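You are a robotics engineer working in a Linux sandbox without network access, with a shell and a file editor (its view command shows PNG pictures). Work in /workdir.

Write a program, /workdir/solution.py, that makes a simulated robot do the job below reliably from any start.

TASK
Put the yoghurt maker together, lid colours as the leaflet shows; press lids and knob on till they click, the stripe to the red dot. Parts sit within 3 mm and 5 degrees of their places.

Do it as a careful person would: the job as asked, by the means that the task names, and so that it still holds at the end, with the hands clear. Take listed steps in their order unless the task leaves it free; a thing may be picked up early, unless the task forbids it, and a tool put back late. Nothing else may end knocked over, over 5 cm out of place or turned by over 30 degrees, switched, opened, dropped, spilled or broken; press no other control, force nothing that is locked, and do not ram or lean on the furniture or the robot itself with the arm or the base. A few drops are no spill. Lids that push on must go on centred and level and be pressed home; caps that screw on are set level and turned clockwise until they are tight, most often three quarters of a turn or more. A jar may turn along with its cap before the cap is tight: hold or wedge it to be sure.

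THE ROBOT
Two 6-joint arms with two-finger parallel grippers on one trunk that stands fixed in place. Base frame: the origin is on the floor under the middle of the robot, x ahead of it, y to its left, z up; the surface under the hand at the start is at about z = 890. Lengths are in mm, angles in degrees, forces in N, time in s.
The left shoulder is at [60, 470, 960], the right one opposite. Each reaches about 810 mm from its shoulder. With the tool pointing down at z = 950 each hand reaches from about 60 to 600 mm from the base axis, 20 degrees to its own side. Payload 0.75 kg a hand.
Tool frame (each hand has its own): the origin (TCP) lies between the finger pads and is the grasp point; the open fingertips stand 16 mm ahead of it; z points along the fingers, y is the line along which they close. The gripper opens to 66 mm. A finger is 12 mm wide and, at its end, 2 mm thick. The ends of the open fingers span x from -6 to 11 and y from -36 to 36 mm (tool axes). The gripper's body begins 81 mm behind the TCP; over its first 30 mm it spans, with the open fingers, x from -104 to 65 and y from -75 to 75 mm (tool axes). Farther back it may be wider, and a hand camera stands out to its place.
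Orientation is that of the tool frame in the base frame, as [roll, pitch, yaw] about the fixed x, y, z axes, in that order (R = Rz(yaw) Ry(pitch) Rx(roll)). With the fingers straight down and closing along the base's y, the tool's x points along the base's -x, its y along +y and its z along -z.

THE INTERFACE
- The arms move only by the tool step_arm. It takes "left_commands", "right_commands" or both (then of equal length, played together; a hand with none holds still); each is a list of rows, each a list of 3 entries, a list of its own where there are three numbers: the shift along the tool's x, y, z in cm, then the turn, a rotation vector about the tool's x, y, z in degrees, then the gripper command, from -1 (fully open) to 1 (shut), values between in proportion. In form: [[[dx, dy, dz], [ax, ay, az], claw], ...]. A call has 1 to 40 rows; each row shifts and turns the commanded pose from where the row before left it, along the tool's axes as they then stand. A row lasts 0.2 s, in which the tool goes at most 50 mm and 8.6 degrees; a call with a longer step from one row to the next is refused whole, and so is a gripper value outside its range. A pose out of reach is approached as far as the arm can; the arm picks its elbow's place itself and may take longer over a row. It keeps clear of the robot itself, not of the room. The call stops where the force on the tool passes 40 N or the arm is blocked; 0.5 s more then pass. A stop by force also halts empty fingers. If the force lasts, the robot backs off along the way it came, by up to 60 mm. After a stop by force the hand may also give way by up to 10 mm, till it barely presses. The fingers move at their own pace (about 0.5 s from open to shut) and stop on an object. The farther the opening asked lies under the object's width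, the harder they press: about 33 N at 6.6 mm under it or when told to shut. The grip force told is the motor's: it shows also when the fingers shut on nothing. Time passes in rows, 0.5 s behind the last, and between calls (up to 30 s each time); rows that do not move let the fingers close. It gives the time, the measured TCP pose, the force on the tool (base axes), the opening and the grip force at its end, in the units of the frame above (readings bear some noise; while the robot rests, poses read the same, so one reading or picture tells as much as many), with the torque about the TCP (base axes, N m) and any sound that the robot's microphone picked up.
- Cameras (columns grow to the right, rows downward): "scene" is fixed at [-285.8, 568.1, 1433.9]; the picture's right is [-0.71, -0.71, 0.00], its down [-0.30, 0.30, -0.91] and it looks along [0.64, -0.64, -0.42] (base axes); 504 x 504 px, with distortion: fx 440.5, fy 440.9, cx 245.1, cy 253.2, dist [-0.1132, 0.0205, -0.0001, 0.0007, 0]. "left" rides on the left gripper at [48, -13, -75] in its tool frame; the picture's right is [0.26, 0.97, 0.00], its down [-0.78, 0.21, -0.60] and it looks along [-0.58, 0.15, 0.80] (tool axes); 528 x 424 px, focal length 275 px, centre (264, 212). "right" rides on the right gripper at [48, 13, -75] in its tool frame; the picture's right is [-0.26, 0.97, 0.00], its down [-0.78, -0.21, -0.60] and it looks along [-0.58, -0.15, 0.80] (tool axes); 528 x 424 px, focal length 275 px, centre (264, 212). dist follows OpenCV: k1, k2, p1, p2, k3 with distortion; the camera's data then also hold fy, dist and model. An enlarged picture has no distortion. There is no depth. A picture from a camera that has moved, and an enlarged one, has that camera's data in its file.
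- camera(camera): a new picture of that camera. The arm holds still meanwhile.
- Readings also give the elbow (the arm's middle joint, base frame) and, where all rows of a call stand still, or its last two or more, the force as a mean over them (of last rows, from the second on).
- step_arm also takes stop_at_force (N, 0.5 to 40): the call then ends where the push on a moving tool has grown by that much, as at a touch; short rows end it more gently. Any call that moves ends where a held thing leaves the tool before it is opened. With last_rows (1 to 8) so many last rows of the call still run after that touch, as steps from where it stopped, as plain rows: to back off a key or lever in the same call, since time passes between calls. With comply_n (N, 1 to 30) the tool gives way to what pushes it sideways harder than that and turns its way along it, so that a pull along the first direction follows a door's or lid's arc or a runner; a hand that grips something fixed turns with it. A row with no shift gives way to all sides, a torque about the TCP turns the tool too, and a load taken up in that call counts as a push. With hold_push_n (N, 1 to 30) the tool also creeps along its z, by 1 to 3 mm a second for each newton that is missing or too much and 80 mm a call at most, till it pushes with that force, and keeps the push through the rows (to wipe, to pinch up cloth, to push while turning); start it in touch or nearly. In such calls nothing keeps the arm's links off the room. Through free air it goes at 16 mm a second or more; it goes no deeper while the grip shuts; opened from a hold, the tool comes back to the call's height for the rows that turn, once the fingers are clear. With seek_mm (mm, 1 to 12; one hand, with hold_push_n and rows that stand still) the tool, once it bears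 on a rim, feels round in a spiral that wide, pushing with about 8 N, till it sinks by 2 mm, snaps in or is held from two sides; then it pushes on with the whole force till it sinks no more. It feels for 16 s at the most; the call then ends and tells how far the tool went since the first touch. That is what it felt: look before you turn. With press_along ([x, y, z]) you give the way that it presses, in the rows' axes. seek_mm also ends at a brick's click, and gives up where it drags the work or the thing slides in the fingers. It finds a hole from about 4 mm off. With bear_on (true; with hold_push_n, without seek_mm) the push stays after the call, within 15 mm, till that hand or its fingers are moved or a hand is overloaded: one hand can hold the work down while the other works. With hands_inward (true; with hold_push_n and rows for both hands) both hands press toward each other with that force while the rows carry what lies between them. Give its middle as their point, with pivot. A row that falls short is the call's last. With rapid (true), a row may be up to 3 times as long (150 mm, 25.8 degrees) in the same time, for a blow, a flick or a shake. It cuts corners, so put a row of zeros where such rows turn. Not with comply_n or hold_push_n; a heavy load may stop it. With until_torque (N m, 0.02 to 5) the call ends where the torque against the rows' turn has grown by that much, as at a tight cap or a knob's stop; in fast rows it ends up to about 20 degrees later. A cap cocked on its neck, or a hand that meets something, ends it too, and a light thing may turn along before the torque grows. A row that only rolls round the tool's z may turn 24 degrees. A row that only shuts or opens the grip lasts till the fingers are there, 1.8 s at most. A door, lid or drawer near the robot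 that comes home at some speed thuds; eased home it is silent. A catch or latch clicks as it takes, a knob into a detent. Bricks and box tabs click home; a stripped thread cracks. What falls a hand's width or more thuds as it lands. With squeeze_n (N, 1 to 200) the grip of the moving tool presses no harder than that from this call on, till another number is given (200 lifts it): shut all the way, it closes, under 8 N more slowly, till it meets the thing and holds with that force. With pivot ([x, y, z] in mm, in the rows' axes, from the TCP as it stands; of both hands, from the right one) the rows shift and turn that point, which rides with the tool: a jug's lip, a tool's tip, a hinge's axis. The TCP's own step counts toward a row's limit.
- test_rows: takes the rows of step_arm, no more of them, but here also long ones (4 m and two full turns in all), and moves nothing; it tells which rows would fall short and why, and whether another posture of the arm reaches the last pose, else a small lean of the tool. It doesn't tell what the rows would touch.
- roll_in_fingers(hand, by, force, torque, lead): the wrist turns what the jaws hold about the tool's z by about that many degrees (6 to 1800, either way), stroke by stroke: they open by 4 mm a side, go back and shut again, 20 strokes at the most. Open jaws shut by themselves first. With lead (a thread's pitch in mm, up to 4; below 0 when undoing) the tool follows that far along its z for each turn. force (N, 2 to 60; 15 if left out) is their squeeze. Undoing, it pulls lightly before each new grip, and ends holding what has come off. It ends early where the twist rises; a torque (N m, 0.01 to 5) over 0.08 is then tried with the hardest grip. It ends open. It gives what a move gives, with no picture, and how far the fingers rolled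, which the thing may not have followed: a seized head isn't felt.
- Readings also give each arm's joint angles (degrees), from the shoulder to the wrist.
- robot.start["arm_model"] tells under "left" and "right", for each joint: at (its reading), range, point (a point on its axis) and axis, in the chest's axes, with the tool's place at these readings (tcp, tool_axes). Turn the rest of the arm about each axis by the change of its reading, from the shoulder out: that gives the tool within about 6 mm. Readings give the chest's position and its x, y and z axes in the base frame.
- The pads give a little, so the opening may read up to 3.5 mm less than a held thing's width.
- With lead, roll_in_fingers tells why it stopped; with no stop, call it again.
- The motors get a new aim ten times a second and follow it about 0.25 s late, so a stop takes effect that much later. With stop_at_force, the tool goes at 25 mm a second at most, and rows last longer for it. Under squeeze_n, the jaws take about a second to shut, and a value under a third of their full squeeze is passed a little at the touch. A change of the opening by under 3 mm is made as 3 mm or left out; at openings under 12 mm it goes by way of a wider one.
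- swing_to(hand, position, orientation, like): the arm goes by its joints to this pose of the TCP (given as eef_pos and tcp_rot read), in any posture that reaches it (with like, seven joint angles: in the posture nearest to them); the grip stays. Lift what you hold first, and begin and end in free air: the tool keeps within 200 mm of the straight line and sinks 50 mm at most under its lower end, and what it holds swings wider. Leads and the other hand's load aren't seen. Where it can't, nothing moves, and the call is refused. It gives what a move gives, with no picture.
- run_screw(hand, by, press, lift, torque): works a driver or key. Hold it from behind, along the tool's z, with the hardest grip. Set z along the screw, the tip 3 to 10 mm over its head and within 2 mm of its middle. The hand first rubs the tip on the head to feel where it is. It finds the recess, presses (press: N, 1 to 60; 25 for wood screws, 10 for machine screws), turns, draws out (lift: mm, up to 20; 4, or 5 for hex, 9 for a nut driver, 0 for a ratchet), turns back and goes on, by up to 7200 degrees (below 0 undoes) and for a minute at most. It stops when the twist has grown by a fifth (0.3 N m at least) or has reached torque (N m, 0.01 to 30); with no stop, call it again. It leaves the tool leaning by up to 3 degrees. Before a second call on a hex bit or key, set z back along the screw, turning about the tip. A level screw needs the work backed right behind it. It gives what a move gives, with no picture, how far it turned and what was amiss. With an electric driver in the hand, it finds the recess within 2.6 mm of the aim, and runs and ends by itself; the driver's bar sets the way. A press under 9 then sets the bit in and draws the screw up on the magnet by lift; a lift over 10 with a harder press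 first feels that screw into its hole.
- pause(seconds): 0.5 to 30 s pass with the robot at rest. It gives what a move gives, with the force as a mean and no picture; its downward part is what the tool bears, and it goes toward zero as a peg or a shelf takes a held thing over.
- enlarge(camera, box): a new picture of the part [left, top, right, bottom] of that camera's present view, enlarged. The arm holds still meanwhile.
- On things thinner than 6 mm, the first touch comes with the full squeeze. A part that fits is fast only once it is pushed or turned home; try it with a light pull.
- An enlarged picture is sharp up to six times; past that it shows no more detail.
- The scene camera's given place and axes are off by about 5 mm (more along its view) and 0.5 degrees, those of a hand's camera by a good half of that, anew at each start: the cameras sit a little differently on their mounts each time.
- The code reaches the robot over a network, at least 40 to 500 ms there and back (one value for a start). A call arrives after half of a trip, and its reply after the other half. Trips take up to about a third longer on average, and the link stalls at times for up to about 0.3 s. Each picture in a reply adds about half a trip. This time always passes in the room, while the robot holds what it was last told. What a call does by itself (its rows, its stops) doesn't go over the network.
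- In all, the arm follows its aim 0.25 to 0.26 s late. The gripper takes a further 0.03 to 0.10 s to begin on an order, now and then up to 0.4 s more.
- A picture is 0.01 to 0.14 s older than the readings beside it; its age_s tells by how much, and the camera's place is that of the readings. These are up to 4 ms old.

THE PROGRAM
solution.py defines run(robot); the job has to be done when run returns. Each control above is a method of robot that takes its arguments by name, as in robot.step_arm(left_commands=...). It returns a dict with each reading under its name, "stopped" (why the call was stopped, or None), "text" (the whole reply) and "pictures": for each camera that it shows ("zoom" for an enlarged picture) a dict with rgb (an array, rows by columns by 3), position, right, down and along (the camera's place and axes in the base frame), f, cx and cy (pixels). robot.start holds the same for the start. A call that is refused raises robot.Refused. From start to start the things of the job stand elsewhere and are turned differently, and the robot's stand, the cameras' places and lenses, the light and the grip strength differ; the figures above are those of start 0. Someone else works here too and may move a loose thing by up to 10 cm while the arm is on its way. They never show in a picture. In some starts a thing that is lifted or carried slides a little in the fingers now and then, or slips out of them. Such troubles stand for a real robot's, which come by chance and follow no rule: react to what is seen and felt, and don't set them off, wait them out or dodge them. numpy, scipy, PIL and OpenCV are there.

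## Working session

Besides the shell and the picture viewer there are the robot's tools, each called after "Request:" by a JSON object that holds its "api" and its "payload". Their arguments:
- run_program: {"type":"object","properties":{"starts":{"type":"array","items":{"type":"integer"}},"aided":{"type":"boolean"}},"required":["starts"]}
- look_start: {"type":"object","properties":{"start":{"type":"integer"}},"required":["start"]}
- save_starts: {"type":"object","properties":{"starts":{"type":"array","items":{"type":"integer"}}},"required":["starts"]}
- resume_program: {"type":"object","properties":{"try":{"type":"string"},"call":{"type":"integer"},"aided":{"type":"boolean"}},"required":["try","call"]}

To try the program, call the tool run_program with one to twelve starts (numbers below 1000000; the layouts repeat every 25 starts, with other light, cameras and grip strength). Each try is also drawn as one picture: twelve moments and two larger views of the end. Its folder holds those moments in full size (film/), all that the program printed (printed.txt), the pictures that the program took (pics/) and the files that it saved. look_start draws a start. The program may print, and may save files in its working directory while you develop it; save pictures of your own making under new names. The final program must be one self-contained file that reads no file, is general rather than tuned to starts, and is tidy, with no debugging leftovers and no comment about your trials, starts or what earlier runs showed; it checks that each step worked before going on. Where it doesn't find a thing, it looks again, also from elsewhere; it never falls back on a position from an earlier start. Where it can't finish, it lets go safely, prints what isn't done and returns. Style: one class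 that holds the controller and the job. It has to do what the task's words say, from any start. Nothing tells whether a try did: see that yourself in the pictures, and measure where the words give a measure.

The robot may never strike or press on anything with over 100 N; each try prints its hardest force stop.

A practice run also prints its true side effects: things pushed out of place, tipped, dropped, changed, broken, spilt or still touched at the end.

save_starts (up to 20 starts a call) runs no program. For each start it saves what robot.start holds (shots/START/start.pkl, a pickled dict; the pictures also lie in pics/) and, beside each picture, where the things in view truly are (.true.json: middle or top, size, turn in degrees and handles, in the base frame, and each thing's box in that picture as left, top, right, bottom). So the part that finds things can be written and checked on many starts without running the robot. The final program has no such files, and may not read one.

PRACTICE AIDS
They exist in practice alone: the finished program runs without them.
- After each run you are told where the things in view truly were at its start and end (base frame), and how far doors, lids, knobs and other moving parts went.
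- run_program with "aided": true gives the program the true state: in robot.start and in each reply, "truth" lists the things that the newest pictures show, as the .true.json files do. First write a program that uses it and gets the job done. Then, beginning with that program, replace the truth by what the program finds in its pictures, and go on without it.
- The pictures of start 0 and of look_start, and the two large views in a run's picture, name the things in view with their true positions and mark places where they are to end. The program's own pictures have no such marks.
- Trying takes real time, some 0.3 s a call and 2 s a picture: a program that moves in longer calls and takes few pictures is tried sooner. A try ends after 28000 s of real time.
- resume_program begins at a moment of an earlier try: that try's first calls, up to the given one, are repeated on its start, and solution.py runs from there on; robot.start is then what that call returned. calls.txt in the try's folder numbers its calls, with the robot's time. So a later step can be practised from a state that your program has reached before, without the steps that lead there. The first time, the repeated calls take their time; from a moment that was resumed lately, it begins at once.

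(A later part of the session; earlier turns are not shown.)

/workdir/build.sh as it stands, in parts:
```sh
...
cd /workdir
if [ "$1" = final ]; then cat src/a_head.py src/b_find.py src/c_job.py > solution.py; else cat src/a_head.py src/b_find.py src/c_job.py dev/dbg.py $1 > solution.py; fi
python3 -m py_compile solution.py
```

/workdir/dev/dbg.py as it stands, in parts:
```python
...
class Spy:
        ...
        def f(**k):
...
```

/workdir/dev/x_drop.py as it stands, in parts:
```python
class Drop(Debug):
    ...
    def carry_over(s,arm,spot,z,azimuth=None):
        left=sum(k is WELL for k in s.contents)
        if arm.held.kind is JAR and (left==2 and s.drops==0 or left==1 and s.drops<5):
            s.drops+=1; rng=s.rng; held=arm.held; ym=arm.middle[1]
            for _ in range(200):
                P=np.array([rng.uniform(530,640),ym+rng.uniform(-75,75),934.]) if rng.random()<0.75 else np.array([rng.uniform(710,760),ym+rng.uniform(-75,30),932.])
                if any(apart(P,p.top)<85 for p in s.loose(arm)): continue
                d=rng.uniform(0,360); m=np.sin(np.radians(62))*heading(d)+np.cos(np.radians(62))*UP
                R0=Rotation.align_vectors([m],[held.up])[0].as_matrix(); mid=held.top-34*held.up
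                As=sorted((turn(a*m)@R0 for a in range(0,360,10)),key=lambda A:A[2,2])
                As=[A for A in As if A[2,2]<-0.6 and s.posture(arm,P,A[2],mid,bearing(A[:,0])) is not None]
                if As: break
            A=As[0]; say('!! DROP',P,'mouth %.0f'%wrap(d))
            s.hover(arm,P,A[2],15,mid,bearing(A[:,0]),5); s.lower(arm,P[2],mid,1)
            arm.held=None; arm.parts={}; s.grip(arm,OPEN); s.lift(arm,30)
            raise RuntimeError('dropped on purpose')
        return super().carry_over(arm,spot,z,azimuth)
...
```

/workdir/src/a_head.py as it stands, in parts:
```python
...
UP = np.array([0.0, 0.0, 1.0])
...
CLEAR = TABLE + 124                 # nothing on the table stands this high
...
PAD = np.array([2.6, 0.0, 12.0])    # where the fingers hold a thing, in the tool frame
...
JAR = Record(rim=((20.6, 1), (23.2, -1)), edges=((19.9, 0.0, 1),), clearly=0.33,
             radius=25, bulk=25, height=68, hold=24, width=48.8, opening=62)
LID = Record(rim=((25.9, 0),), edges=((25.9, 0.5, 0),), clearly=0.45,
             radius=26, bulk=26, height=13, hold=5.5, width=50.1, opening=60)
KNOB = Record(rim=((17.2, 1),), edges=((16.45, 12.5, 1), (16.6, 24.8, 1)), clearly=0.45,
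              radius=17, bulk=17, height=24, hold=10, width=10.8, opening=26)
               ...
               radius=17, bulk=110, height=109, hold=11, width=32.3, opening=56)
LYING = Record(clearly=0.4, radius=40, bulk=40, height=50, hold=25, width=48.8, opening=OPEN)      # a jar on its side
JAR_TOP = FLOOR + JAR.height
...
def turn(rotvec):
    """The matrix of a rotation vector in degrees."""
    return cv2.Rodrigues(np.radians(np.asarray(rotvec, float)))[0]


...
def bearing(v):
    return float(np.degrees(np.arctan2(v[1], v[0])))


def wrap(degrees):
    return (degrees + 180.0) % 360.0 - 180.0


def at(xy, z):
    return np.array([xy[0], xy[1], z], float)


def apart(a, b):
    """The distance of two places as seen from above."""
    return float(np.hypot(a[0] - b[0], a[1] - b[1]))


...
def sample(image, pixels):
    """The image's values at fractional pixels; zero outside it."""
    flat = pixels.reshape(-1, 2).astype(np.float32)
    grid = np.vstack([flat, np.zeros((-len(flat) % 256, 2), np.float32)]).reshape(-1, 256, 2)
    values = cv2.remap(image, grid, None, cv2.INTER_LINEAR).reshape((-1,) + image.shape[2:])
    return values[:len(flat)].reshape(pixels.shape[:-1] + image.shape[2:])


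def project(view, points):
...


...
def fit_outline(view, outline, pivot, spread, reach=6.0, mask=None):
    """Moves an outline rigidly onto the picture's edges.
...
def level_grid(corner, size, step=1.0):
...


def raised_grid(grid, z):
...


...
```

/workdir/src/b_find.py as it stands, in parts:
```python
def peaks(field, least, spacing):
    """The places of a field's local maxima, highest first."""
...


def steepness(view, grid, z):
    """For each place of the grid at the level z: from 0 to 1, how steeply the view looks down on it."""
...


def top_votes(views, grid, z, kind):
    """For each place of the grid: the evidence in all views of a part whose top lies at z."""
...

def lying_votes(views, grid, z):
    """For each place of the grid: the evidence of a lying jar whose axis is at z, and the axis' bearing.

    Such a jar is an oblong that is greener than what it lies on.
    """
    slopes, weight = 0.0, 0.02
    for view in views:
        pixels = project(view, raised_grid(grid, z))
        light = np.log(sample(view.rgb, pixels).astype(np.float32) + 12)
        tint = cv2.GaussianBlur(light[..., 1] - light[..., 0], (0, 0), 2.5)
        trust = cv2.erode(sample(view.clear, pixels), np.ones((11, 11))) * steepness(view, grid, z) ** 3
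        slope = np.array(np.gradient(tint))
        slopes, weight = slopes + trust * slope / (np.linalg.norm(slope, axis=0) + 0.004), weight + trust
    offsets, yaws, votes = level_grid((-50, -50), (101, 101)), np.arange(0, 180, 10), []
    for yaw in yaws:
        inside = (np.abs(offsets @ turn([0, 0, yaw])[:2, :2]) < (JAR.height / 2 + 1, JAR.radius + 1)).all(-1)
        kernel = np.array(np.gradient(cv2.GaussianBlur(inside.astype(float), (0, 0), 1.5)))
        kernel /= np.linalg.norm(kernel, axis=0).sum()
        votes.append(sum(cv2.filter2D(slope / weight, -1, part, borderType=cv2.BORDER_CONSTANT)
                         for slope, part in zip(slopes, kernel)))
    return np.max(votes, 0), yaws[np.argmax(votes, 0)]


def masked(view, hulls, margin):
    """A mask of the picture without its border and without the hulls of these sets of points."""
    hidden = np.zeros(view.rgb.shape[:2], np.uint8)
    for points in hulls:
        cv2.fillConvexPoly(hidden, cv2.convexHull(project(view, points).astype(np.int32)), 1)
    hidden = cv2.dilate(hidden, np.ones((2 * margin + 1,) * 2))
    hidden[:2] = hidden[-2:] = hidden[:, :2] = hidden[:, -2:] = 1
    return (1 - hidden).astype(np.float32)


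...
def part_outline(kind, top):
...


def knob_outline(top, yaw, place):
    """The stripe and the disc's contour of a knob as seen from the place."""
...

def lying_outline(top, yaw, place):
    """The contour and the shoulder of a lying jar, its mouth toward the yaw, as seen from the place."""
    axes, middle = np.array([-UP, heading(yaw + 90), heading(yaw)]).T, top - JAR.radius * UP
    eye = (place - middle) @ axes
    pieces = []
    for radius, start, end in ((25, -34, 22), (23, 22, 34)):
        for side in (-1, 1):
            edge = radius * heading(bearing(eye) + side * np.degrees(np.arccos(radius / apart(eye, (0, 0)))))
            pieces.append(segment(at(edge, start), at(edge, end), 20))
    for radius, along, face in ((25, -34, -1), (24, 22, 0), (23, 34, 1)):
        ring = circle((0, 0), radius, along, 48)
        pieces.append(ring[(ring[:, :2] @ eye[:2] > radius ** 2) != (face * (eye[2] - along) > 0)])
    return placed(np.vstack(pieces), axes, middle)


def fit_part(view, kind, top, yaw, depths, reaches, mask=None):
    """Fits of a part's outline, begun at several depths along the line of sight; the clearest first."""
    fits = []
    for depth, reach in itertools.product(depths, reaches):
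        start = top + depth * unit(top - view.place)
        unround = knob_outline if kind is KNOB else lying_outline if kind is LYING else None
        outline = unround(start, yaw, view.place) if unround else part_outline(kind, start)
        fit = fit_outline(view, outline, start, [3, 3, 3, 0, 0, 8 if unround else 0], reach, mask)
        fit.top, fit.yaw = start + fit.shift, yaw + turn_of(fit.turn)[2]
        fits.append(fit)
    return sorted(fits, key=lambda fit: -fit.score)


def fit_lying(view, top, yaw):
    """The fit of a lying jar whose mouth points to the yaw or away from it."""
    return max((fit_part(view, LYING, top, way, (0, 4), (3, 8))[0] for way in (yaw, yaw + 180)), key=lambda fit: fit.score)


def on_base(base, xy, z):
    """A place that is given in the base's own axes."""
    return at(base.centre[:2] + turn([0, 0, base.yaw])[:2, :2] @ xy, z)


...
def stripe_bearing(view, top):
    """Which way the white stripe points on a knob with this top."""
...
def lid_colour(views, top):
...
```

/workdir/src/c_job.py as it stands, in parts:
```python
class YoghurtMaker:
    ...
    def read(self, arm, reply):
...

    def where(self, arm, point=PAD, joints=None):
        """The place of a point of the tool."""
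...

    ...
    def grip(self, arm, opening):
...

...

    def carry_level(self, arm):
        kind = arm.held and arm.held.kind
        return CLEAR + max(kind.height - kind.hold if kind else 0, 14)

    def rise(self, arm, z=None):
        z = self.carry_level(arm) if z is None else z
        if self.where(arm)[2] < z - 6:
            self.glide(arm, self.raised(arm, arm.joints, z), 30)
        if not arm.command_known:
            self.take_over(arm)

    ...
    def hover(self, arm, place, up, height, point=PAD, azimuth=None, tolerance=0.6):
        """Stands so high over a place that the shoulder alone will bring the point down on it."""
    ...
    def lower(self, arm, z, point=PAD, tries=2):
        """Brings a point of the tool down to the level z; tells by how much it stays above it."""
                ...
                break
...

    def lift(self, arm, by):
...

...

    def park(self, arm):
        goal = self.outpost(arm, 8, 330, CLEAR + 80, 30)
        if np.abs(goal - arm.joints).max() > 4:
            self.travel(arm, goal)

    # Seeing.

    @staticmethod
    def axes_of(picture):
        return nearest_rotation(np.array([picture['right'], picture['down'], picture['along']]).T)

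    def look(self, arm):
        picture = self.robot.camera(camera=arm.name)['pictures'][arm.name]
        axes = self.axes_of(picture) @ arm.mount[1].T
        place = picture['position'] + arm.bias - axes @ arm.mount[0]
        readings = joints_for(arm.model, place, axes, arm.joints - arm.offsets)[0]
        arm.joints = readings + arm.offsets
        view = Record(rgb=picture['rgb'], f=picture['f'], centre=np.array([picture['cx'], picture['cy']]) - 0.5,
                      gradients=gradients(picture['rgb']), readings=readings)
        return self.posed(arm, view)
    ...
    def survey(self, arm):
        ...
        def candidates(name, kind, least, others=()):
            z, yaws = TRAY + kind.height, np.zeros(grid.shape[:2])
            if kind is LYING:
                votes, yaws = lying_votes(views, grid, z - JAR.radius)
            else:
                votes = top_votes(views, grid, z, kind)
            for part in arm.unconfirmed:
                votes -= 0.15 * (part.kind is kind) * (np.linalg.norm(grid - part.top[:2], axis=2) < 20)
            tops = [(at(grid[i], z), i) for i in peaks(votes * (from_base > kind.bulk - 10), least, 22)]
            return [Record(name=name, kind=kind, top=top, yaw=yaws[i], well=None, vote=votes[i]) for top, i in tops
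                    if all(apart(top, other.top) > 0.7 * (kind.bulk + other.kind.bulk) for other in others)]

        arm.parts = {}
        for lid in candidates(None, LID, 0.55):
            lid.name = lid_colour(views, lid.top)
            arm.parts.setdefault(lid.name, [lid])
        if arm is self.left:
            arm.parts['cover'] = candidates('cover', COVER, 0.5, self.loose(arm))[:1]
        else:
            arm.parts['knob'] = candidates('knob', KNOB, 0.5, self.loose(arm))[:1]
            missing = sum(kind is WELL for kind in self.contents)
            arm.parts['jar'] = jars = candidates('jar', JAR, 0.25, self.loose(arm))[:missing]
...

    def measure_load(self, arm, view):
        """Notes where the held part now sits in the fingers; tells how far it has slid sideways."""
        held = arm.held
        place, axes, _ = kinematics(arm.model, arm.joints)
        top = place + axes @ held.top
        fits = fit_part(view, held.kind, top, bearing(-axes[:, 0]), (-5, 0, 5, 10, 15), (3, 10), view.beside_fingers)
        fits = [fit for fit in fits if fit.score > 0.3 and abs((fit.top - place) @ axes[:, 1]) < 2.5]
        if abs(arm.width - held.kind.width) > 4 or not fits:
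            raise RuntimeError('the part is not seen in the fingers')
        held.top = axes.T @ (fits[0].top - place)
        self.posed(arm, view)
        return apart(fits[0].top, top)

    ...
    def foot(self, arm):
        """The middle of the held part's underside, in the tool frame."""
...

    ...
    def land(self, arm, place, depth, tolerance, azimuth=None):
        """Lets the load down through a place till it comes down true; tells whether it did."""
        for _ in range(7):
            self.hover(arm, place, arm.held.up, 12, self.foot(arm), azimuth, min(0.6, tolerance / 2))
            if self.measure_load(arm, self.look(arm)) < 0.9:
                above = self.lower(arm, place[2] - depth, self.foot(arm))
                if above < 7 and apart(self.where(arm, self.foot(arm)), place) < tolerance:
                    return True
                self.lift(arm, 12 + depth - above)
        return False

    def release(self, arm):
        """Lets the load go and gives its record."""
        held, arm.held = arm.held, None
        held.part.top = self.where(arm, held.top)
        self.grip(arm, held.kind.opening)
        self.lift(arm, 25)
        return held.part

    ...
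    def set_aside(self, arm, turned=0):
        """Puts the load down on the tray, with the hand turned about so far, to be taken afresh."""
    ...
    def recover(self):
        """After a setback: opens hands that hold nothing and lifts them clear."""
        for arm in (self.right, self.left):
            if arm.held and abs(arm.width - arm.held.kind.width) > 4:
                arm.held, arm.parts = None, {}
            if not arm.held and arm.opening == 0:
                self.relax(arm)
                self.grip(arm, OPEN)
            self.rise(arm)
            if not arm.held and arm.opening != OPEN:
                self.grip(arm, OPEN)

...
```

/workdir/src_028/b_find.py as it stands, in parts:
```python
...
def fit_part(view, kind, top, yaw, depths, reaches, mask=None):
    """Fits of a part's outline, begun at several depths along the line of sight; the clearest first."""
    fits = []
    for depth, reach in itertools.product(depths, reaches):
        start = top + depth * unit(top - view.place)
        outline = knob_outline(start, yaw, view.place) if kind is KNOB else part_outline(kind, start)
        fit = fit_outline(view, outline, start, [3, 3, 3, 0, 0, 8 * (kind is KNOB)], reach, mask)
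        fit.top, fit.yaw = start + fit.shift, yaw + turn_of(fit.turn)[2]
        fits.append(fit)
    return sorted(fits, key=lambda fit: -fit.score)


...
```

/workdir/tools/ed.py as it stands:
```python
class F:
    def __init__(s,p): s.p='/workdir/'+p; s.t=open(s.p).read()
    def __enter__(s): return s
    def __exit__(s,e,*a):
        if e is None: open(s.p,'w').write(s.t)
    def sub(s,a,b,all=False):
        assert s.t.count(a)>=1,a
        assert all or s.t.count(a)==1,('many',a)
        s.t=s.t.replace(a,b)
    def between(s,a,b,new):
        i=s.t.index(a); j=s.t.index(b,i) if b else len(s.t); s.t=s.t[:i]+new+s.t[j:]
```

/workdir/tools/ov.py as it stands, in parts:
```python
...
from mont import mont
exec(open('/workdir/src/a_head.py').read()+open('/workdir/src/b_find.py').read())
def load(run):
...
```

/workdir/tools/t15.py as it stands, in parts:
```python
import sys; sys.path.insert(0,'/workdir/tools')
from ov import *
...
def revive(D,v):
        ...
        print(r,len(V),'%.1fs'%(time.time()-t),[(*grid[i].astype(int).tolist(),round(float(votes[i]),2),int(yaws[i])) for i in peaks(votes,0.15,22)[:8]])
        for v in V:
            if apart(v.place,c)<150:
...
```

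View /workdir/view/a.png

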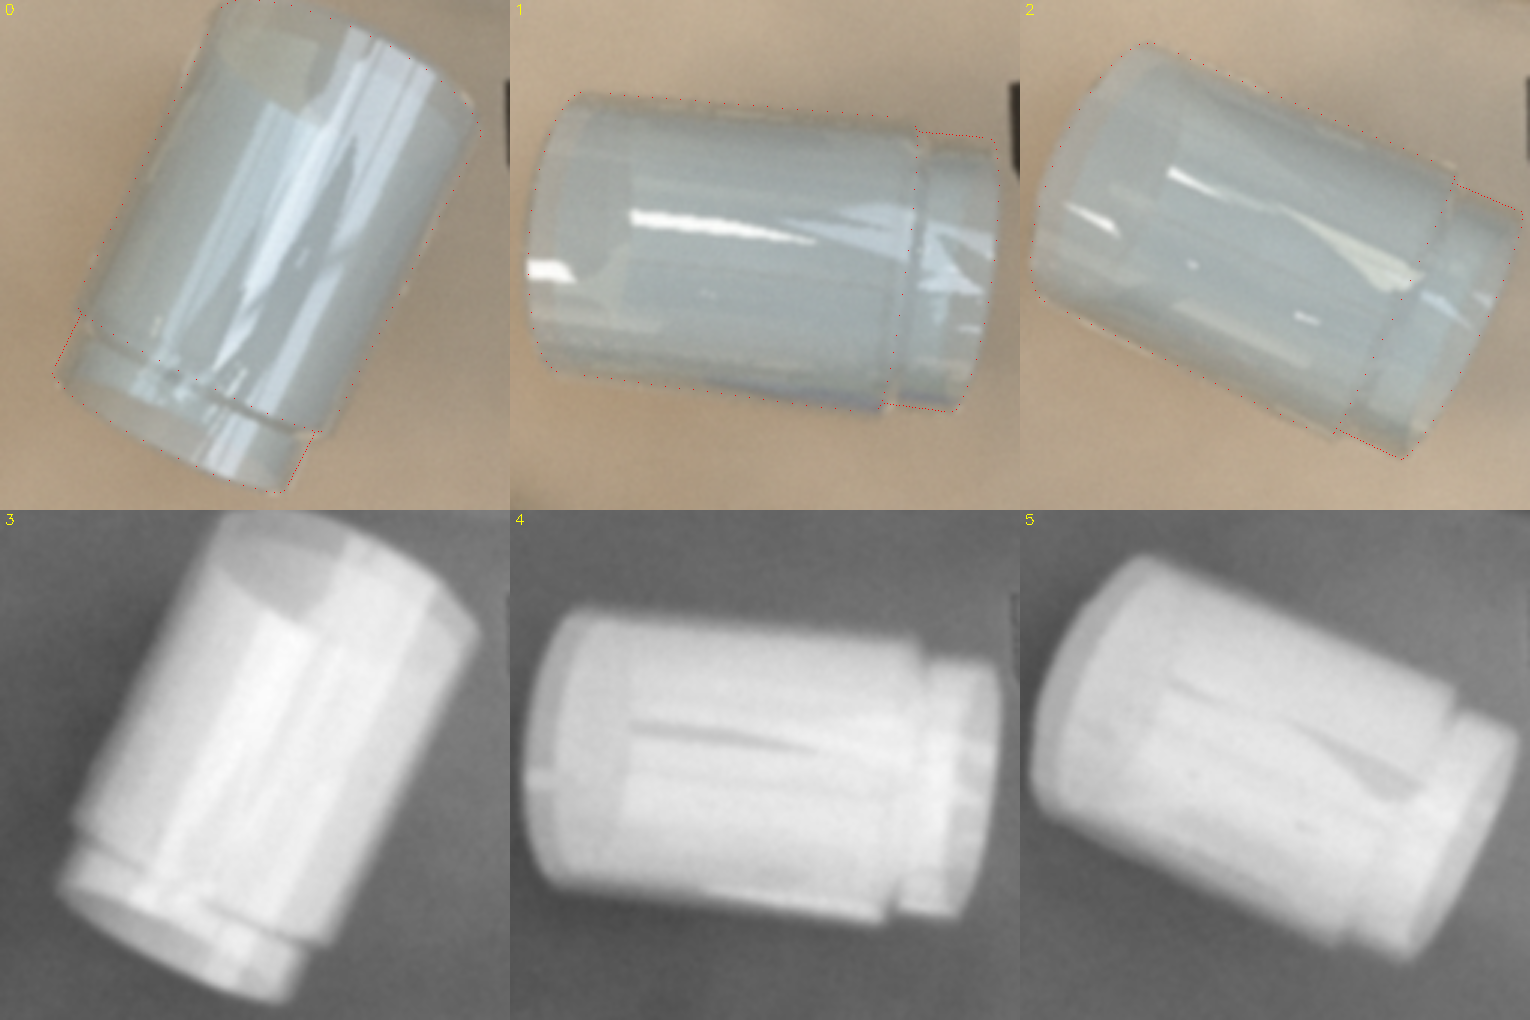

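```bash
cd /workdir && cat > /tmp/e7.py <<'E'
import sys; sys.path.insert(0,'/workdir/tools')
from ed import F
with F('src/b_find.py') as f:
    f.between("def lying_outline(","def fit_part(","")
    f.between("def fit_lying(","def on_base(","")
    f.sub("""        unround = knob_outline if kind is KNOB else lying_outline if kind is LYING else None
        outline = unround(start, yaw, view.place) if unround else part_outline(kind, start)
        fit = fit_outline(view, outline, start, [3, 3, 3, 0, 0, 8 if unround else 0], reach, mask)
""","""        outline = knob_outline(start, yaw, view.place) if kind is KNOB else part_outline(kind, start)
        fit = fit_outline(view, outline, start, [3, 3, 3, 0, 0, 8 * (kind is KNOB)], reach, mask)
""")
    f.between("def lying_votes(","def masked(","""def tint(view, points):
    \"\"\"How green the view is at these points. Glass is greener than the tray and the table.\"\"\"
    light = np.log(sample(view.rgb, project(view, points)).astype(np.float32) + 12)
    return light[..., 1] - light[..., 0]


def lying_votes(views, grid, z):
    \"\"\"For each place of the grid: the evidence of a jar that lies with its axis at z, and that axis' bearing.\"\"\"
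    points, slopes, weight = raised_grid(grid, z), 0.0, 0.02
    for view in views:
        seen = cv2.erode(sample(view.clear, project(view, points)), np.ones((9, 9)))
        slope = np.array(np.gradient(cv2.GaussianBlur(tint(view, points), (0, 0), 2.0)))
        trust = seen * steepness(view, grid, z) ** 3
        slopes, weight = slopes + trust * slope / (np.linalg.norm(slope, axis=0) + 0.004), weight + trust
    offsets, yaws, votes = level_grid((-50, -50), (101, 101)), np.arange(0, 180, 4), []
    for yaw in yaws:
        inside = (np.abs(offsets @ turn([0, 0, yaw])[:2, :2]) < (JAR.height / 2 + 2, JAR.radius)).all(-1)
        kernel = np.array(np.gradient(cv2.GaussianBlur(inside.astype(float), (0, 0), 1.5)))
        kernel /= np.linalg.norm(kernel, axis=0).sum()
        votes.append(sum(cv2.filter2D(slope / weight, -1, part, borderType=cv2.BORDER_CONSTANT)
                         for slope, part in zip(slopes, kernel)))
    return np.max(votes, 0), yaws[np.argmax(votes, 0)]


def mouth_bearing(view, middle, yaw):
    \"\"\"The yaw or its opposite, whichever points to the narrow end of the jar that lies there.\"\"\"
    corner = raised_grid(level_grid((21, 21), (9, 4.5), 0.5), 0)
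    corners = np.array([corner, corner * [1, -1, 1]])
    return min((yaw, yaw + 180), key=lambda way: tint(view, middle + corners @ turn([0, 0, way]).T).mean())


""")
with F('src/c_job.py') as f:
    f.between("        if kind is LYING:\n            votes, yaws = lying_votes([view]","    def measure_load(","""        if kind is LYING:
            votes, yaws = lying_votes([view], grid, part.top[2] - JAR.radius)
            for i in peaks(votes * near, kind.clearly, 12):
                part.top = at(grid[i], part.top[2])
                part.yaw = mouth_bearing(view, part.top - JAR.radius * UP, yaws[i])
                return True
            return False
        votes = top_votes([view], grid, part.top[2], kind)
        for i in peaks(votes * near, 0.15, 12)[:3]:
            top = at(grid[i], part.top[2])
            fit = fit_part(view, kind, top, stripe_bearing(view, top) if kind is KNOB else 0, (-4, 0, 4, 8), [3])[0]
            # Glass has faint edges, so for a jar the votes count as well.
            clear = max(fit.score, votes[i] if kind is JAR else 0) > kind.clearly
            if clear and fit.seen > 0.5 and (kind is not LID or lid_colour([view], fit.top) == part.name):
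                part.top, part.yaw = fit.top, fit.yaw
                return True
        return False

""")
E
python /tmp/e7.py && cat > /tmp/cu2.py <<'E'
import sys,re; sys.path.insert(0,'/workdir/tools')
from t15 import *
def test(D,c,P,tag):
    v=revive(D,[v for v in D['views'] if v.call==c][0]); P=np.array(P,float)
    grid=level_grid(P[:2]-95,(190,190)); votes,yaws=lying_votes([v],grid,919)
    i=peaks(votes*(np.linalg.norm(grid-P[:2],axis=2)<45),-1,12)[0]; m=at(grid[i],919)
    corner = raised_grid(level_grid((21, 21), (9, 4.5), 0.5), 0); corners = np.array([corner, corner * [1, -1, 1]])
    T=[tint(v, m + corners @ turn([0, 0, w]).T).mean() for w in (yaws[i],yaws[i]+180)]
    return '%s %d h%d: %.2f %s %d dt %.3f'%(tag,c,v.place[2]-919,votes[i],(m-P)[:2].round(),mouth_bearing(v,m,yaws[i]),abs(T[0]-T[1]))
if __name__=='__main__':
  D=load('/workdir/runs/030_start3')
  for c,top in ((213,(603.9,-356,941.6)),(215,(603.9,-356,941.6)),(260,(545.1,-361.7,942.3)),(262,(545.1,-361.7,942.3)),(311,(600.7,-244.6,942.2)),(313,(600.7,-244.6,942.2))): print(test(D,c,top,'L'))
  for run in ('030_start3','028_start7','028_start12'):
    D=load('/workdir/runs/'+run); out={}
    for l in open('/workdir/runs/%s/log.txt'%run):
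        m=re.match(r'\[(\d+) \d+\]  measure (yoghurt jar|lid|knob) +True \[([^]]*)\]',l)
        if m:
            P=np.array(m[3].split(),float)
            if P[2]<970 and P[1]<-150: out.setdefault(m[2],[]).append(test(D,int(m[1]),P,'').split()[2])
    print(run,out)
E
python /tmp/cu2.py; sed -i 's/^        for v in V:/        for v in []:/' tools/t15.py; python tools/t15.py | cut -c1-170
```

```text
L 213 h146: 0.66 [1. 0.] 168 dt 0.043
L 215 h142: 0.64 [2. 0.] 168 dt 0.038
L 260 h144: 0.65 [-1.  4.] 96 dt 0.000
L 262 h142: 0.66 [-1.  3.] 276 dt 0.008
L 311 h146: 0.65 [0. 2.] 268 dt 0.016
L 313 h142: 0.64 [0. 2.] 268 dt 0.015
030_start3 {'yoghurt jar': ['0.24', '0.25', '0.30', '0.29', '0.26', '0.25', '0.28', '0.30', '0.30', '0.29', '0.26', '0.26', '0.32', '0.34', '0.26', '0.26', '0.24', '0.26', '0.24', '0.24']}
028_start7 {'yoghurt jar': ['0.36', '0.35', '0.28', '0.26', '0.26', '0.26', '0.27', '0.28', '0.27', '0.27', '0.26', '0.29', '0.22', '0.21'], 'lid': ['0.32', '0.26', '0.18', '0.21', '0.44', '0.37', '0.41', '0.36'], 'knob': ['0.24', '0.23', '0.23']}
028_start12 {'yoghurt jar': ['0.31', '0.32', '0.25', '0.26', '0.29', '0.29', '0.29', '0.29', '0.28', '0.29', '0.27', '0.29', '0.19', '0.23'], 'lid': ['0.28', '0.26', '0.24', '0.24', '0.39', '0.35', '0.41', '0.33'], 'knob': ['0.17', '0.16', '0.15']}
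027_start9 6 1.9s [(536, -264, 0.65, 156), (393, -400, 0.42, 148), (473, -400, 0.38, 152), (779, -413, 0.3, 8), (625, -217, 0.3, 48), (381, -290, 0.28, 32), (449, -330, 0
027_start9 6 1.7s [(536, -264, 0.64, 160), (388, -403, 0.42, 116), (468, -403, 0.39, 120), (371, -285, 0.3, 84), (689, -256, 0.26, 92), (450, -331, 0.25, 20), (738, -225,
027_start9 6 1.9s [(538, -266, 0.63, 160), (473, -399, 0.41, 156), (383, -401, 0.41, 88), (371, -285, 0.3, 88), (407, -468, 0.29, 0), (463, -467, 0.27, 0), (571, -466, 0.
027_start9 6 1.6s [(535, -265, 0.64, 160), (385, -403, 0.42, 88), (473, -400, 0.41, 152), (334, -121, 0.3, 4), (372, -281, 0.29, 84), (324, -474, 0.29, 92), (372, -308, 0
026_start0 6 1.8s [(632, -449, 0.65, 100), (369, -440, 0.46, 100), (471, -474, 0.45, 112), (628, -258, 0.35, 80), (392, -362, 0.32, 140), (384, -332, 0.29, 92), (331, -94
026_start0 6 1.6s [(632, -448, 0.65, 100), (370, -440, 0.46, 100), (462, -474, 0.45, 68), (384, -357, 0.3, 0), (343, -110, 0.23, 0), (412, -516, 0.22, 0), (468, -385, 0.2
026_start0 6 1.7s [(635, -457, 0.66, 100), (371, -441, 0.45, 104), (460, -472, 0.43, 64), (332, -89, 0.29, 92), (384, -354, 0.29, 0), (331, -53, 0.27, 88), (550, 52, 0.27
026_start0 6 1.6s [(632, -451, 0.66, 100), (371, -440, 0.46, 100), (462, -473, 0.43, 68), (394, -359, 0.31, 152), (333, -91, 0.26, 96), (389, -513, 0.25, 0), (337, -272, 
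```

```bash
cd /workdir && cat > /tmp/e8.py <<'E'
import sys; sys.path.insert(0,'/workdir/tools')
from ed import F
with F('src/b_find.py') as f:
    f.between("    corner = raised_grid(level_grid((21, 21)","def masked(","""    grid = level_grid((-45, -30), (90, 60), 0.25)
    shade = cv2.GaussianBlur(tint(view, middle + grid @ turn([0, 0, yaw])[:, :2].T), (0, 0), 2)
    along, across = grid[:, 0, 0], np.abs(grid[0, :, 1])
    inside, outside = (np.median(shade[np.abs(along) < 25][:, band]) for band in (across < 18, across > 27))
    widths = 0.25 * ((shade > (inside + outside) / 2) | (across < 18)).sum(1)
    narrower = np.median(widths[np.abs(along) < 20]) - widths
    # The stretch that is as wide as the body lies nearer to the bottom than the whole jar does.
    body, whole = (along[narrower < limit].mean() for limit in (2, 8))
    return yaw + 180 * (body > whole)


""")
with F('src/a_head.py') as f: f.sub("LYING = Record(clearly=0.4,","LYING = Record(clearly=0.48,")
E
python /tmp/e8.py && cat > /tmp/cu3.py <<'E'
import sys,re; sys.path.insert(0,'/workdir/tools')
from t15 import *
src=open('/workdir/src/b_find.py').read(); s=src[src.index('def mouth_bearing'):src.index('def masked')]
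exec(s.replace("return yaw + 180 * (body > whole)","return '%d (%.1f; w %.1f; contrast %.2f)'%(wrap(yaw+180*(body>whole)),abs(body-whole),np.median(widths[np.abs(along) < 20]),inside-outside)"))
for run in sys.argv[1:]:
    D=load('/workdir/runs/'+run)
    for l in open('/workdir/runs/%s/log.txt'%run):
        if 'DROP' in l: print(l.strip())
        m=re.match(r'\[(\d+) \d+\]  measure yoghurt jar LYING \S+ \w+ \[([^]]*)\]',l)
        if m:
            c=int(m[1]); P=np.array(m[2].split(),float)
            v=revive(D,[v for v in D['views'] if v.call==c][0])
            grid=level_grid(P[:2]-95,(190,190)); votes,yaws=lying_votes([v],grid,919)
            i=peaks(votes*(np.linalg.norm(grid-P[:2],axis=2)<45),-1,12)[0]
            print('  ',c,'%.2f'%votes[i],grid[i],mouth_bearing(v,at(grid[i],919),yaws[i]))
E
python /tmp/cu3.py 030_start3
```

```text
[170 304] !! DROP [ 615.92 -357.88  934.  ] mouth 164
   213 0.66 [ 605.48 -356.09] 168 (3.9; w 46.5; contrast 0.16)
   215 0.64 [ 605.89 -356.05] 168 (3.9; w 46.5; contrast 0.16)
   260 0.65 [ 544.28 -357.84] -84 (3.2; w 46.8; contrast 0.14)
   262 0.65 [ 544.14 -358.74] -84 (3.5; w 47.0; contrast 0.14)
[288 560] !! DROP [ 594.56 -231.49  934.  ] mouth -93
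   311 0.65 [ 600.44 -242.68] -92 (3.8; w 46.5; contrast 0.14)
   313 0.64 [ 600.67 -242.64] -92 (4.0; w 46.5; contrast 0.14)
[339 689] !! DROP [ 725.39 -290.49  932.  ] mouth -117
```

```bash
cd /workdir && for a in 020_start1:138 020_start1:248 020_start3:366 026_start0:208 027_start12:197 027_start9:183 030_start3:242; do r=${a%:*}; c=${a#*:}; echo "$a grip at: $(awk -v c=$c '{split(substr($1,2),x," "); if(x[1]+0<c && $3=="grip") g=$0} END{print g}' runs/$r/log.txt | cut -c1-24) | $(grep "^\[$c .*TEXT" runs/$r/log.txt | cut -c1-75)"; done; sed -n '238,246p' runs/030_start3/calls.txt | cut -c1-200
```

```text
020_start1:138 grip at: [136 227]  grip 48.8 mov | [138 231]   TEXT step_arm ['stopped in row 8 (right hand): the held thing l
020_start1:248 grip at: [246 411]  grip 47.5 mov | [248 416]   TEXT step_arm ['stopped in row 7 (right hand): the held thing l
020_start3:366 grip at: [349 618]  grip 0.0 move | [366 650]   TEXT step_arm ['stopped in row 3 (right hand): the held thing l
026_start0:208 grip at: [205 378]  grip 48.8 mov | [208 385]   TEXT step_arm ['heard: thud', 'stopped in row 7 (right hand): t
027_start12:197 grip at: [195 393]  grip 48.3 mov | [197 398]   TEXT step_arm ['stopped in row 7 (right hand): the held thing l
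027_start9:183 grip at: [181 306]  grip 49.0 mov | [183 310]   TEXT step_arm ['stopped in row 8 (right hand): the held thing l
030_start3:242 grip at: [240 454]  grip 48.2 mov | [242 458]   TEXT step_arm ['stopped in row 7 (right hand): the held thing l
238 448.5 s step_arm
239 452.0 s step_arm
240 453.7 s step_arm
241 455.6 s step_arm
242 458.0 s step_arm
243 459.1 s step_arm
244 460.9 s step_arm
245 461.9 s swing_to
246 465.1 s step_arm
```

```bash
cd /workdir && cat > /tmp/e9.py <<'E'
import sys; sys.path.insert(0,'/workdir/tools')
from ed import F
with F('src/c_job.py') as f:
    f.between("    def carry_level(self, arm):","    def rise(","""    def carry_level(self, arm):
        \"\"\"The pads' level at which hand and load clear everything; a jar may slide down on the way.\"\"\"
        if not arm.held:
            return CLEAR + 14
        kind = arm.held.kind
        return CLEAR + max(kind.height - kind.hold + 8 * (kind is JAR), 14)

""")
    f.between("        fits = fit_part(view, held.kind, top,","        held.top = axes.T","""        fits = fit_part(view, held.kind, top, bearing(-axes[:, 0]), range(-5, 21, 5), (3, 10), view.beside_fingers)
        fits = [fit for fit in fits if fit.score > 0.3 and abs((fit.top - place) @ axes[:, 1]) < 2.5]
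        if not self.holds(arm):
            raise RuntimeError('the part has left the fingers')
        if not fits or abs(arm.width - held.kind.width) > 6:
            self.set_aside(arm)
            raise RuntimeError('the part sat badly in the fingers')
""")
    f.sub("    def measure_load(self","""    @staticmethod
    def holds(arm):
        return arm.held and arm.width > 3

    def measure_load(self""")
    f.sub("if arm.held and abs(arm.width - arm.held.kind.width) > 4:","if arm.held and not self.holds(arm):")
    f.between("        for _ in range(7):\n            self.hover(arm, place, arm.held.up","    def release(","""        blocked = 0
        for _ in range(7):
            self.hover(arm, place, arm.held.up, 12, self.foot(arm), azimuth, min(0.6, tolerance / 2))
            if self.measure_load(arm, self.look(arm)) < 0.9:
                above = self.lower(arm, place[2] - depth, self.foot(arm))
                if above < 7 and apart(self.where(arm, self.foot(arm)), place) < tolerance:
                    return True
                self.lift(arm, 12 + depth - above)
                blocked += above >= 7
                if blocked == 3:
                    break
        return False

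""")
    f.sub("""        self.grip(arm, held.kind.opening)
        self.lift(arm, 25)
""","""        self.grip(arm, held.kind.opening)
        self.lift(arm, max(25, (held.top - PAD) @ held.up + 8))
""")
with F('dev/x_drop.py') as f:
    f.sub("if rng.random()<0.75 else","if rng.random()<0.9 else")
E
python /tmp/e9.py && ./build.sh dev/x_drop.py; grep -h "OUT\|left the tool" -A3 runs/030_start3/log.txt | cut -c1-200 | head; python - <<'E'
import pickle,sys
sys.path.insert(0,'/workdir/tools')
from ov import *
for r,c in (('030_start3',246),('026_start0',212),('020_start1',142),('027_start9',187)):
    D=load('/workdir/runs/'+r); print([(v.call,v.width) for v in D['views'] if c-12<v.call<c+4])
E
```

```text
[242 458]   TEXT step_arm ['stopped in row 7 (right hand): the held thing left the tool; the commanded pose is now the measured one']
[242 458] !! SETBACK RuntimeError: the right arm stopped: stopped in row 7 (right hand): the held thing left the tool; the commanded pose is now the measured one
[257 480] survey right {'blue': [(458, -381, 0.9)], 'orange': [(377, -212, 0.9)], 'black': [(378, -297, 0.87)], 'green': [(378, -406, 0.82)], 'knob': [(458, -295, 0.96)], 'jar': [(542, -361, 0.64, 'L'
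[260 489]  measure yoghurt jar LYING 276 True [ 545.28 -361.84  942.17] d [ 3.28 -0.84 -1.83] 0.29 0.28 0.29 0.29 0.32 0.32 0.32 0.32 TRUE ghurt jar [549.0, -366.0] yaw -175.0 tilt 90 z [890.0, 948.0]
[262 491]  measure yoghurt jar LYING 276 True [ 545.14 -361.74  942.28] d [-0.14  0.1   0.11] 0.30 0.30 0.28 0.30 0.31 0.31 0.31 0.31 TRUE ghurt jar [549.0, -366.0] yaw -175.0 tilt 90 z [890.0, 948.0]
[(236, 62.0), (247, 65.7), (249, 65.7)]
[(202, 62.4), (212, 65.9), (214, 65.9)]
[(142, 66.0), (144, 66.0)]
[(176, 62.0), (178, 62.0), (187, 66.0), (189, 66.0)]
```

Request:
{"api": "run_program", "payload": {"starts": [2,5,10], "aided": true}}

```text
start 2: the program ran to its end; ended at 1062 s after 474 calls; force stops 0; side effects: none; picture: runs/031_start2/film.png
truly, at the start (base frame, mm): yoghurt maker base middle [481.0, -11.0, 913.0], turned -86.0 degrees; yoghurt jar middle [625.0, -215.0, 928.0], turned -90.0 degrees; yoghurt jar middle [625.0, -300.0, 928.0], turned -90.0 degrees; yoghurt jar middle [612.0, -398.0, 928.0], turned -78.0 degrees; yoghurt jar middle [545.0, -215.0, 928.0], turned -90.0 degrees; yoghurt jar middle [545.0, -300.0, 928.0], turned -90.0 degrees; yoghurt jar middle [545.0, -385.0, 928.0], turned -90.0 degrees; yoghurt jar middle [473.0, -205.0, 928.0], turned 17.0 degrees; yoghurt maker cover middle [552.0, 283.0, 948.0], turned -88.0 degrees; red jar lid middle [372.0, 384.0, 900.0], turned -56.0 degrees; orange jar lid middle [398.0, -213.0, 900.0], turned 83.0 degrees; yellow jar lid middle [386.0, 186.0, 900.0], turned -88.0 degrees; green jar lid middle [385.0, -385.0, 900.0], turned -90.0 degrees; blue jar lid middle [465.0, -385.0, 900.0], turned -90.0 degrees; purple jar lid middle [396.0, 295.0, 900.0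], turned 168.0 degrees; black jar lid middle [385.0, -300.0, 900.0], turned -90.0 degrees
truly, at the end (base frame, mm): yoghurt maker base middle [421.0, -33.0, 913.0], turned -85.0 degrees; yoghurt jar middle [457.0, -102.0, 960.0], turned -72.0 degrees; yoghurt jar middle [391.0, -72.0, 960.0], turned -90.0 degrees; yoghurt jar middle [385.0, 0.0, 960.0], turned -34.0 degrees; yoghurt jar middle [515.0, -60.0, 960.0], turned -76.0 degrees; yoghurt jar middle [444.0, 43.0, 960.0], turned -55.0 degrees; yoghurt jar middle [509.0, 11.0, 960.0], turned -53.0 degrees; yoghurt jar middle [451.0, -31.0, 960.0], turned 29.0 degrees; yoghurt maker cover middle [552.0, 283.0, 948.0], turned -88.0 degrees; red jar lid middle [372.0, 384.0, 900.0], turned -56.0 degrees; orange jar lid middle [398.0, -213.0, 900.0], turned 83.0 degrees; yellow jar lid middle [386.0, 186.0, 900.0], turned -88.0 degrees; green jar lid middle [385.0, -385.0, 900.0], turned -90.0 degrees; blue jar lid middle [465.0, -385.0, 900.0], turned -90.0 degrees; purple jar lid middle [396.0, 295.0, 900.0], turned 168.0 degrees; black jar lid middle [385.0, -300.0, 900.0], turned -90.0 degrees
jar 3: the part is not where it was seen
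jar 5: dropped on purpose
jar 4: dropped on purpose
jar 4: dropped on purpose
jar 4: dropped on purpose
jar 4: dropped on purpose
Not fitted: 7 of the lids, the knob, the cover

start 5: the program ran to its end; ended at 566 s after 271 calls; force stops 0; side effects: none; picture: runs/031_start5/film.png
truly, at the start (base frame, mm): yoghurt maker base middle [521.0, -9.0, 913.0], turned -97.0 degrees; yoghurt jar middle [625.0, -215.0, 928.0], turned -90.0 degrees; yoghurt jar middle [628.0, -290.0, 928.0], turned -10.0 degrees; yoghurt jar middle [751.0, -400.0, 924.0], turned -136.0 degrees; yoghurt jar middle [545.0, -215.0, 928.0], turned -90.0 degrees; yoghurt jar middle [545.0, -300.0, 928.0], turned -90.0 degrees; yoghurt jar middle [545.0, -385.0, 928.0], turned -90.0 degrees; yoghurt jar middle [462.0, -191.0, 928.0], turned 39.0 degrees; yoghurt maker cover middle [555.0, 280.0, 948.0], turned -90.0 degrees; red jar lid middle [385.0, 370.0, 900.0], turned -90.0 degrees; orange jar lid middle [385.0, -215.0, 900.0], turned -90.0 degrees; yellow jar lid middle [385.0, 190.0, 900.0], turned -90.0 degrees; green jar lid middle [367.0, -405.0, 900.0], turned -38.0 degrees; blue jar lid middle [465.0, -385.0, 900.0], turned -90.0 degrees; purple jar lid middle [385.0, 280.0, 900.0], turned -90.0 degrees; black jar lid middle [385.0, -300.0, 900.0], turned -90.0 degrees
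truly, at the end (base frame, mm): yoghurt maker base middle [431.0, -31.0, 913.0], turned -95.0 degrees; yoghurt jar middle [858.0, -555.0, 915.0], turned -60.0 degrees; yoghurt jar middle [402.0, 7.0, 960.0], turned 26.0 degrees; yoghurt jar middle [454.0, -106.0, 960.0], turned -97.0 degrees; yoghurt jar middle [519.0, -76.0, 960.0], turned -76.0 degrees; yoghurt jar middle [467.0, 37.0, 960.0], turned -57.0 degrees; yoghurt jar middle [526.0, -5.0, 960.0], turned -55.0 degrees; yoghurt jar middle [460.0, -34.0, 960.0], turned 56.0 degrees; yoghurt maker cover middle [555.0, 280.0, 948.0], turned -90.0 degrees; red jar lid middle [385.0, 370.0, 900.0], turned -90.0 degrees; orange jar lid middle [385.0, -215.0, 900.0], turned -90.0 degrees; yellow jar lid middle [385.0, 190.0, 900.0], turned -90.0 degrees; green jar lid middle [366.0, -405.0, 900.0], turned -38.0 degrees; blue jar lid middle [465.0, -385.0, 900.0], turned -90.0 degrees; purple jar lid middle [385.0, 280.0, 900.0], turned -90.0 degrees; black jar lid middle [385.0, -300.0, 900.0], turned -90.0 degrees
jar 5: dropped on purpose
jar 4: dropped on purpose
jar 4: no jar is in sight
jar 4: the place is beyond the reach of the right arm
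jar 4: the place is beyond the reach of the right arm
jar 4: the place is beyond the reach of the right arm
jar 4: the place is beyond the reach of the right arm
jar 4: the place is beyond the reach of the right arm
jar 4: the place is beyond the reach of the right arm
gave up on jar 4
Not fitted: 1 of the jars, 7 of the lids, the knob, the cover

start 10: the program ran to its end; ended at 521 s after 261 calls; force stops 0; side effects: none; picture: runs/031_start10/film.png
truly, at the start (base frame, mm): yoghurt maker base middle [571.0, -70.0, 913.0], turned -93.0 degrees; yoghurt jar middle [675.0, -265.0, 928.0], turned -90.0 degrees; yoghurt jar middle [665.0, -339.0, 928.0], turned -106.0 degrees; yoghurt jar middle [677.0, -455.0, 928.0], turned -113.0 degrees; yoghurt jar middle [595.0, -265.0, 928.0], turned -90.0 degrees; yoghurt jar middle [595.0, -350.0, 928.0], turned -90.0 degrees; yoghurt jar middle [595.0, -435.0, 928.0], turned -90.0 degrees; yoghurt jar middle [515.0, -265.0, 928.0], turned -90.0 degrees; yoghurt maker cover middle [597.0, 213.0, 948.0], turned -91.0 degrees; red jar lid middle [428.0, 305.0, 900.0], turned -91.0 degrees; orange jar lid middle [435.0, -265.0, 900.0], turned -90.0 degrees; yellow jar lid middle [426.0, 125.0, 900.0], turned -91.0 degrees; green jar lid middle [435.0, -435.0, 900.0], turned -90.0 degrees; blue jar lid middle [515.0, -435.0, 900.0], turned -90.0 degrees; purple jar lid middle [436.0, 199.0, 900.0], turned 30.0 degrees; black jar lid middle [435.0, -350.0, 900.0], turned -90.0 degrees
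truly, at the end (base frame, mm): yoghurt maker base middle [452.0, -58.0, 913.0], turned -87.0 degrees; yoghurt jar middle [486.0, -129.0, 960.0], turned -70.0 degrees; yoghurt jar middle [787.0, -303.0, 915.0], turned 44.0 degrees; yoghurt jar middle [418.0, -24.0, 960.0], turned -64.0 degrees; yoghurt jar middle [546.0, -90.0, 960.0], turned -72.0 degrees; yoghurt jar middle [479.0, 14.0, 960.0], turned -53.0 degrees; yoghurt jar middle [542.0, -19.0, 960.0], turned -50.0 degrees; yoghurt jar middle [482.0, -57.0, 960.0], turned -69.0 degrees; yoghurt maker cover middle [597.0, 213.0, 948.0], turned -91.0 degrees; red jar lid middle [428.0, 305.0, 900.0], turned -91.0 degrees; orange jar lid middle [435.0, -265.0, 900.0], turned -90.0 degrees; yellow jar lid middle [426.0, 125.0, 900.0], turned -91.0 degrees; green jar lid middle [435.0, -435.0, 900.0], turned -90.0 degrees; blue jar lid middle [515.0, -435.0, 900.0], turned -90.0 degrees; purple jar lid middle [436.0, 199.0, 900.0], turned 30.0 degrees; black jar lid middle [435.0, -350.0, 900.0], turned -90.0 degrees
jar 5: dropped on purpose
jar 4: the place is beyond the reach of the right arm
jar 4: the place is beyond the reach of the right arm
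jar 4: the place is beyond the reach of the right arm
jar 4: the place is beyond the reach of the right arm
jar 4: the place is beyond the reach of the right arm
jar 4: the place is beyond the reach of the right arm
jar 4: the place is beyond the reach of the right arm
jar 4: the place is beyond the reach of the right arm
gave up on jar 4
Not fitted: 1 of the jars, 7 of the lids, the knob, the cover
```

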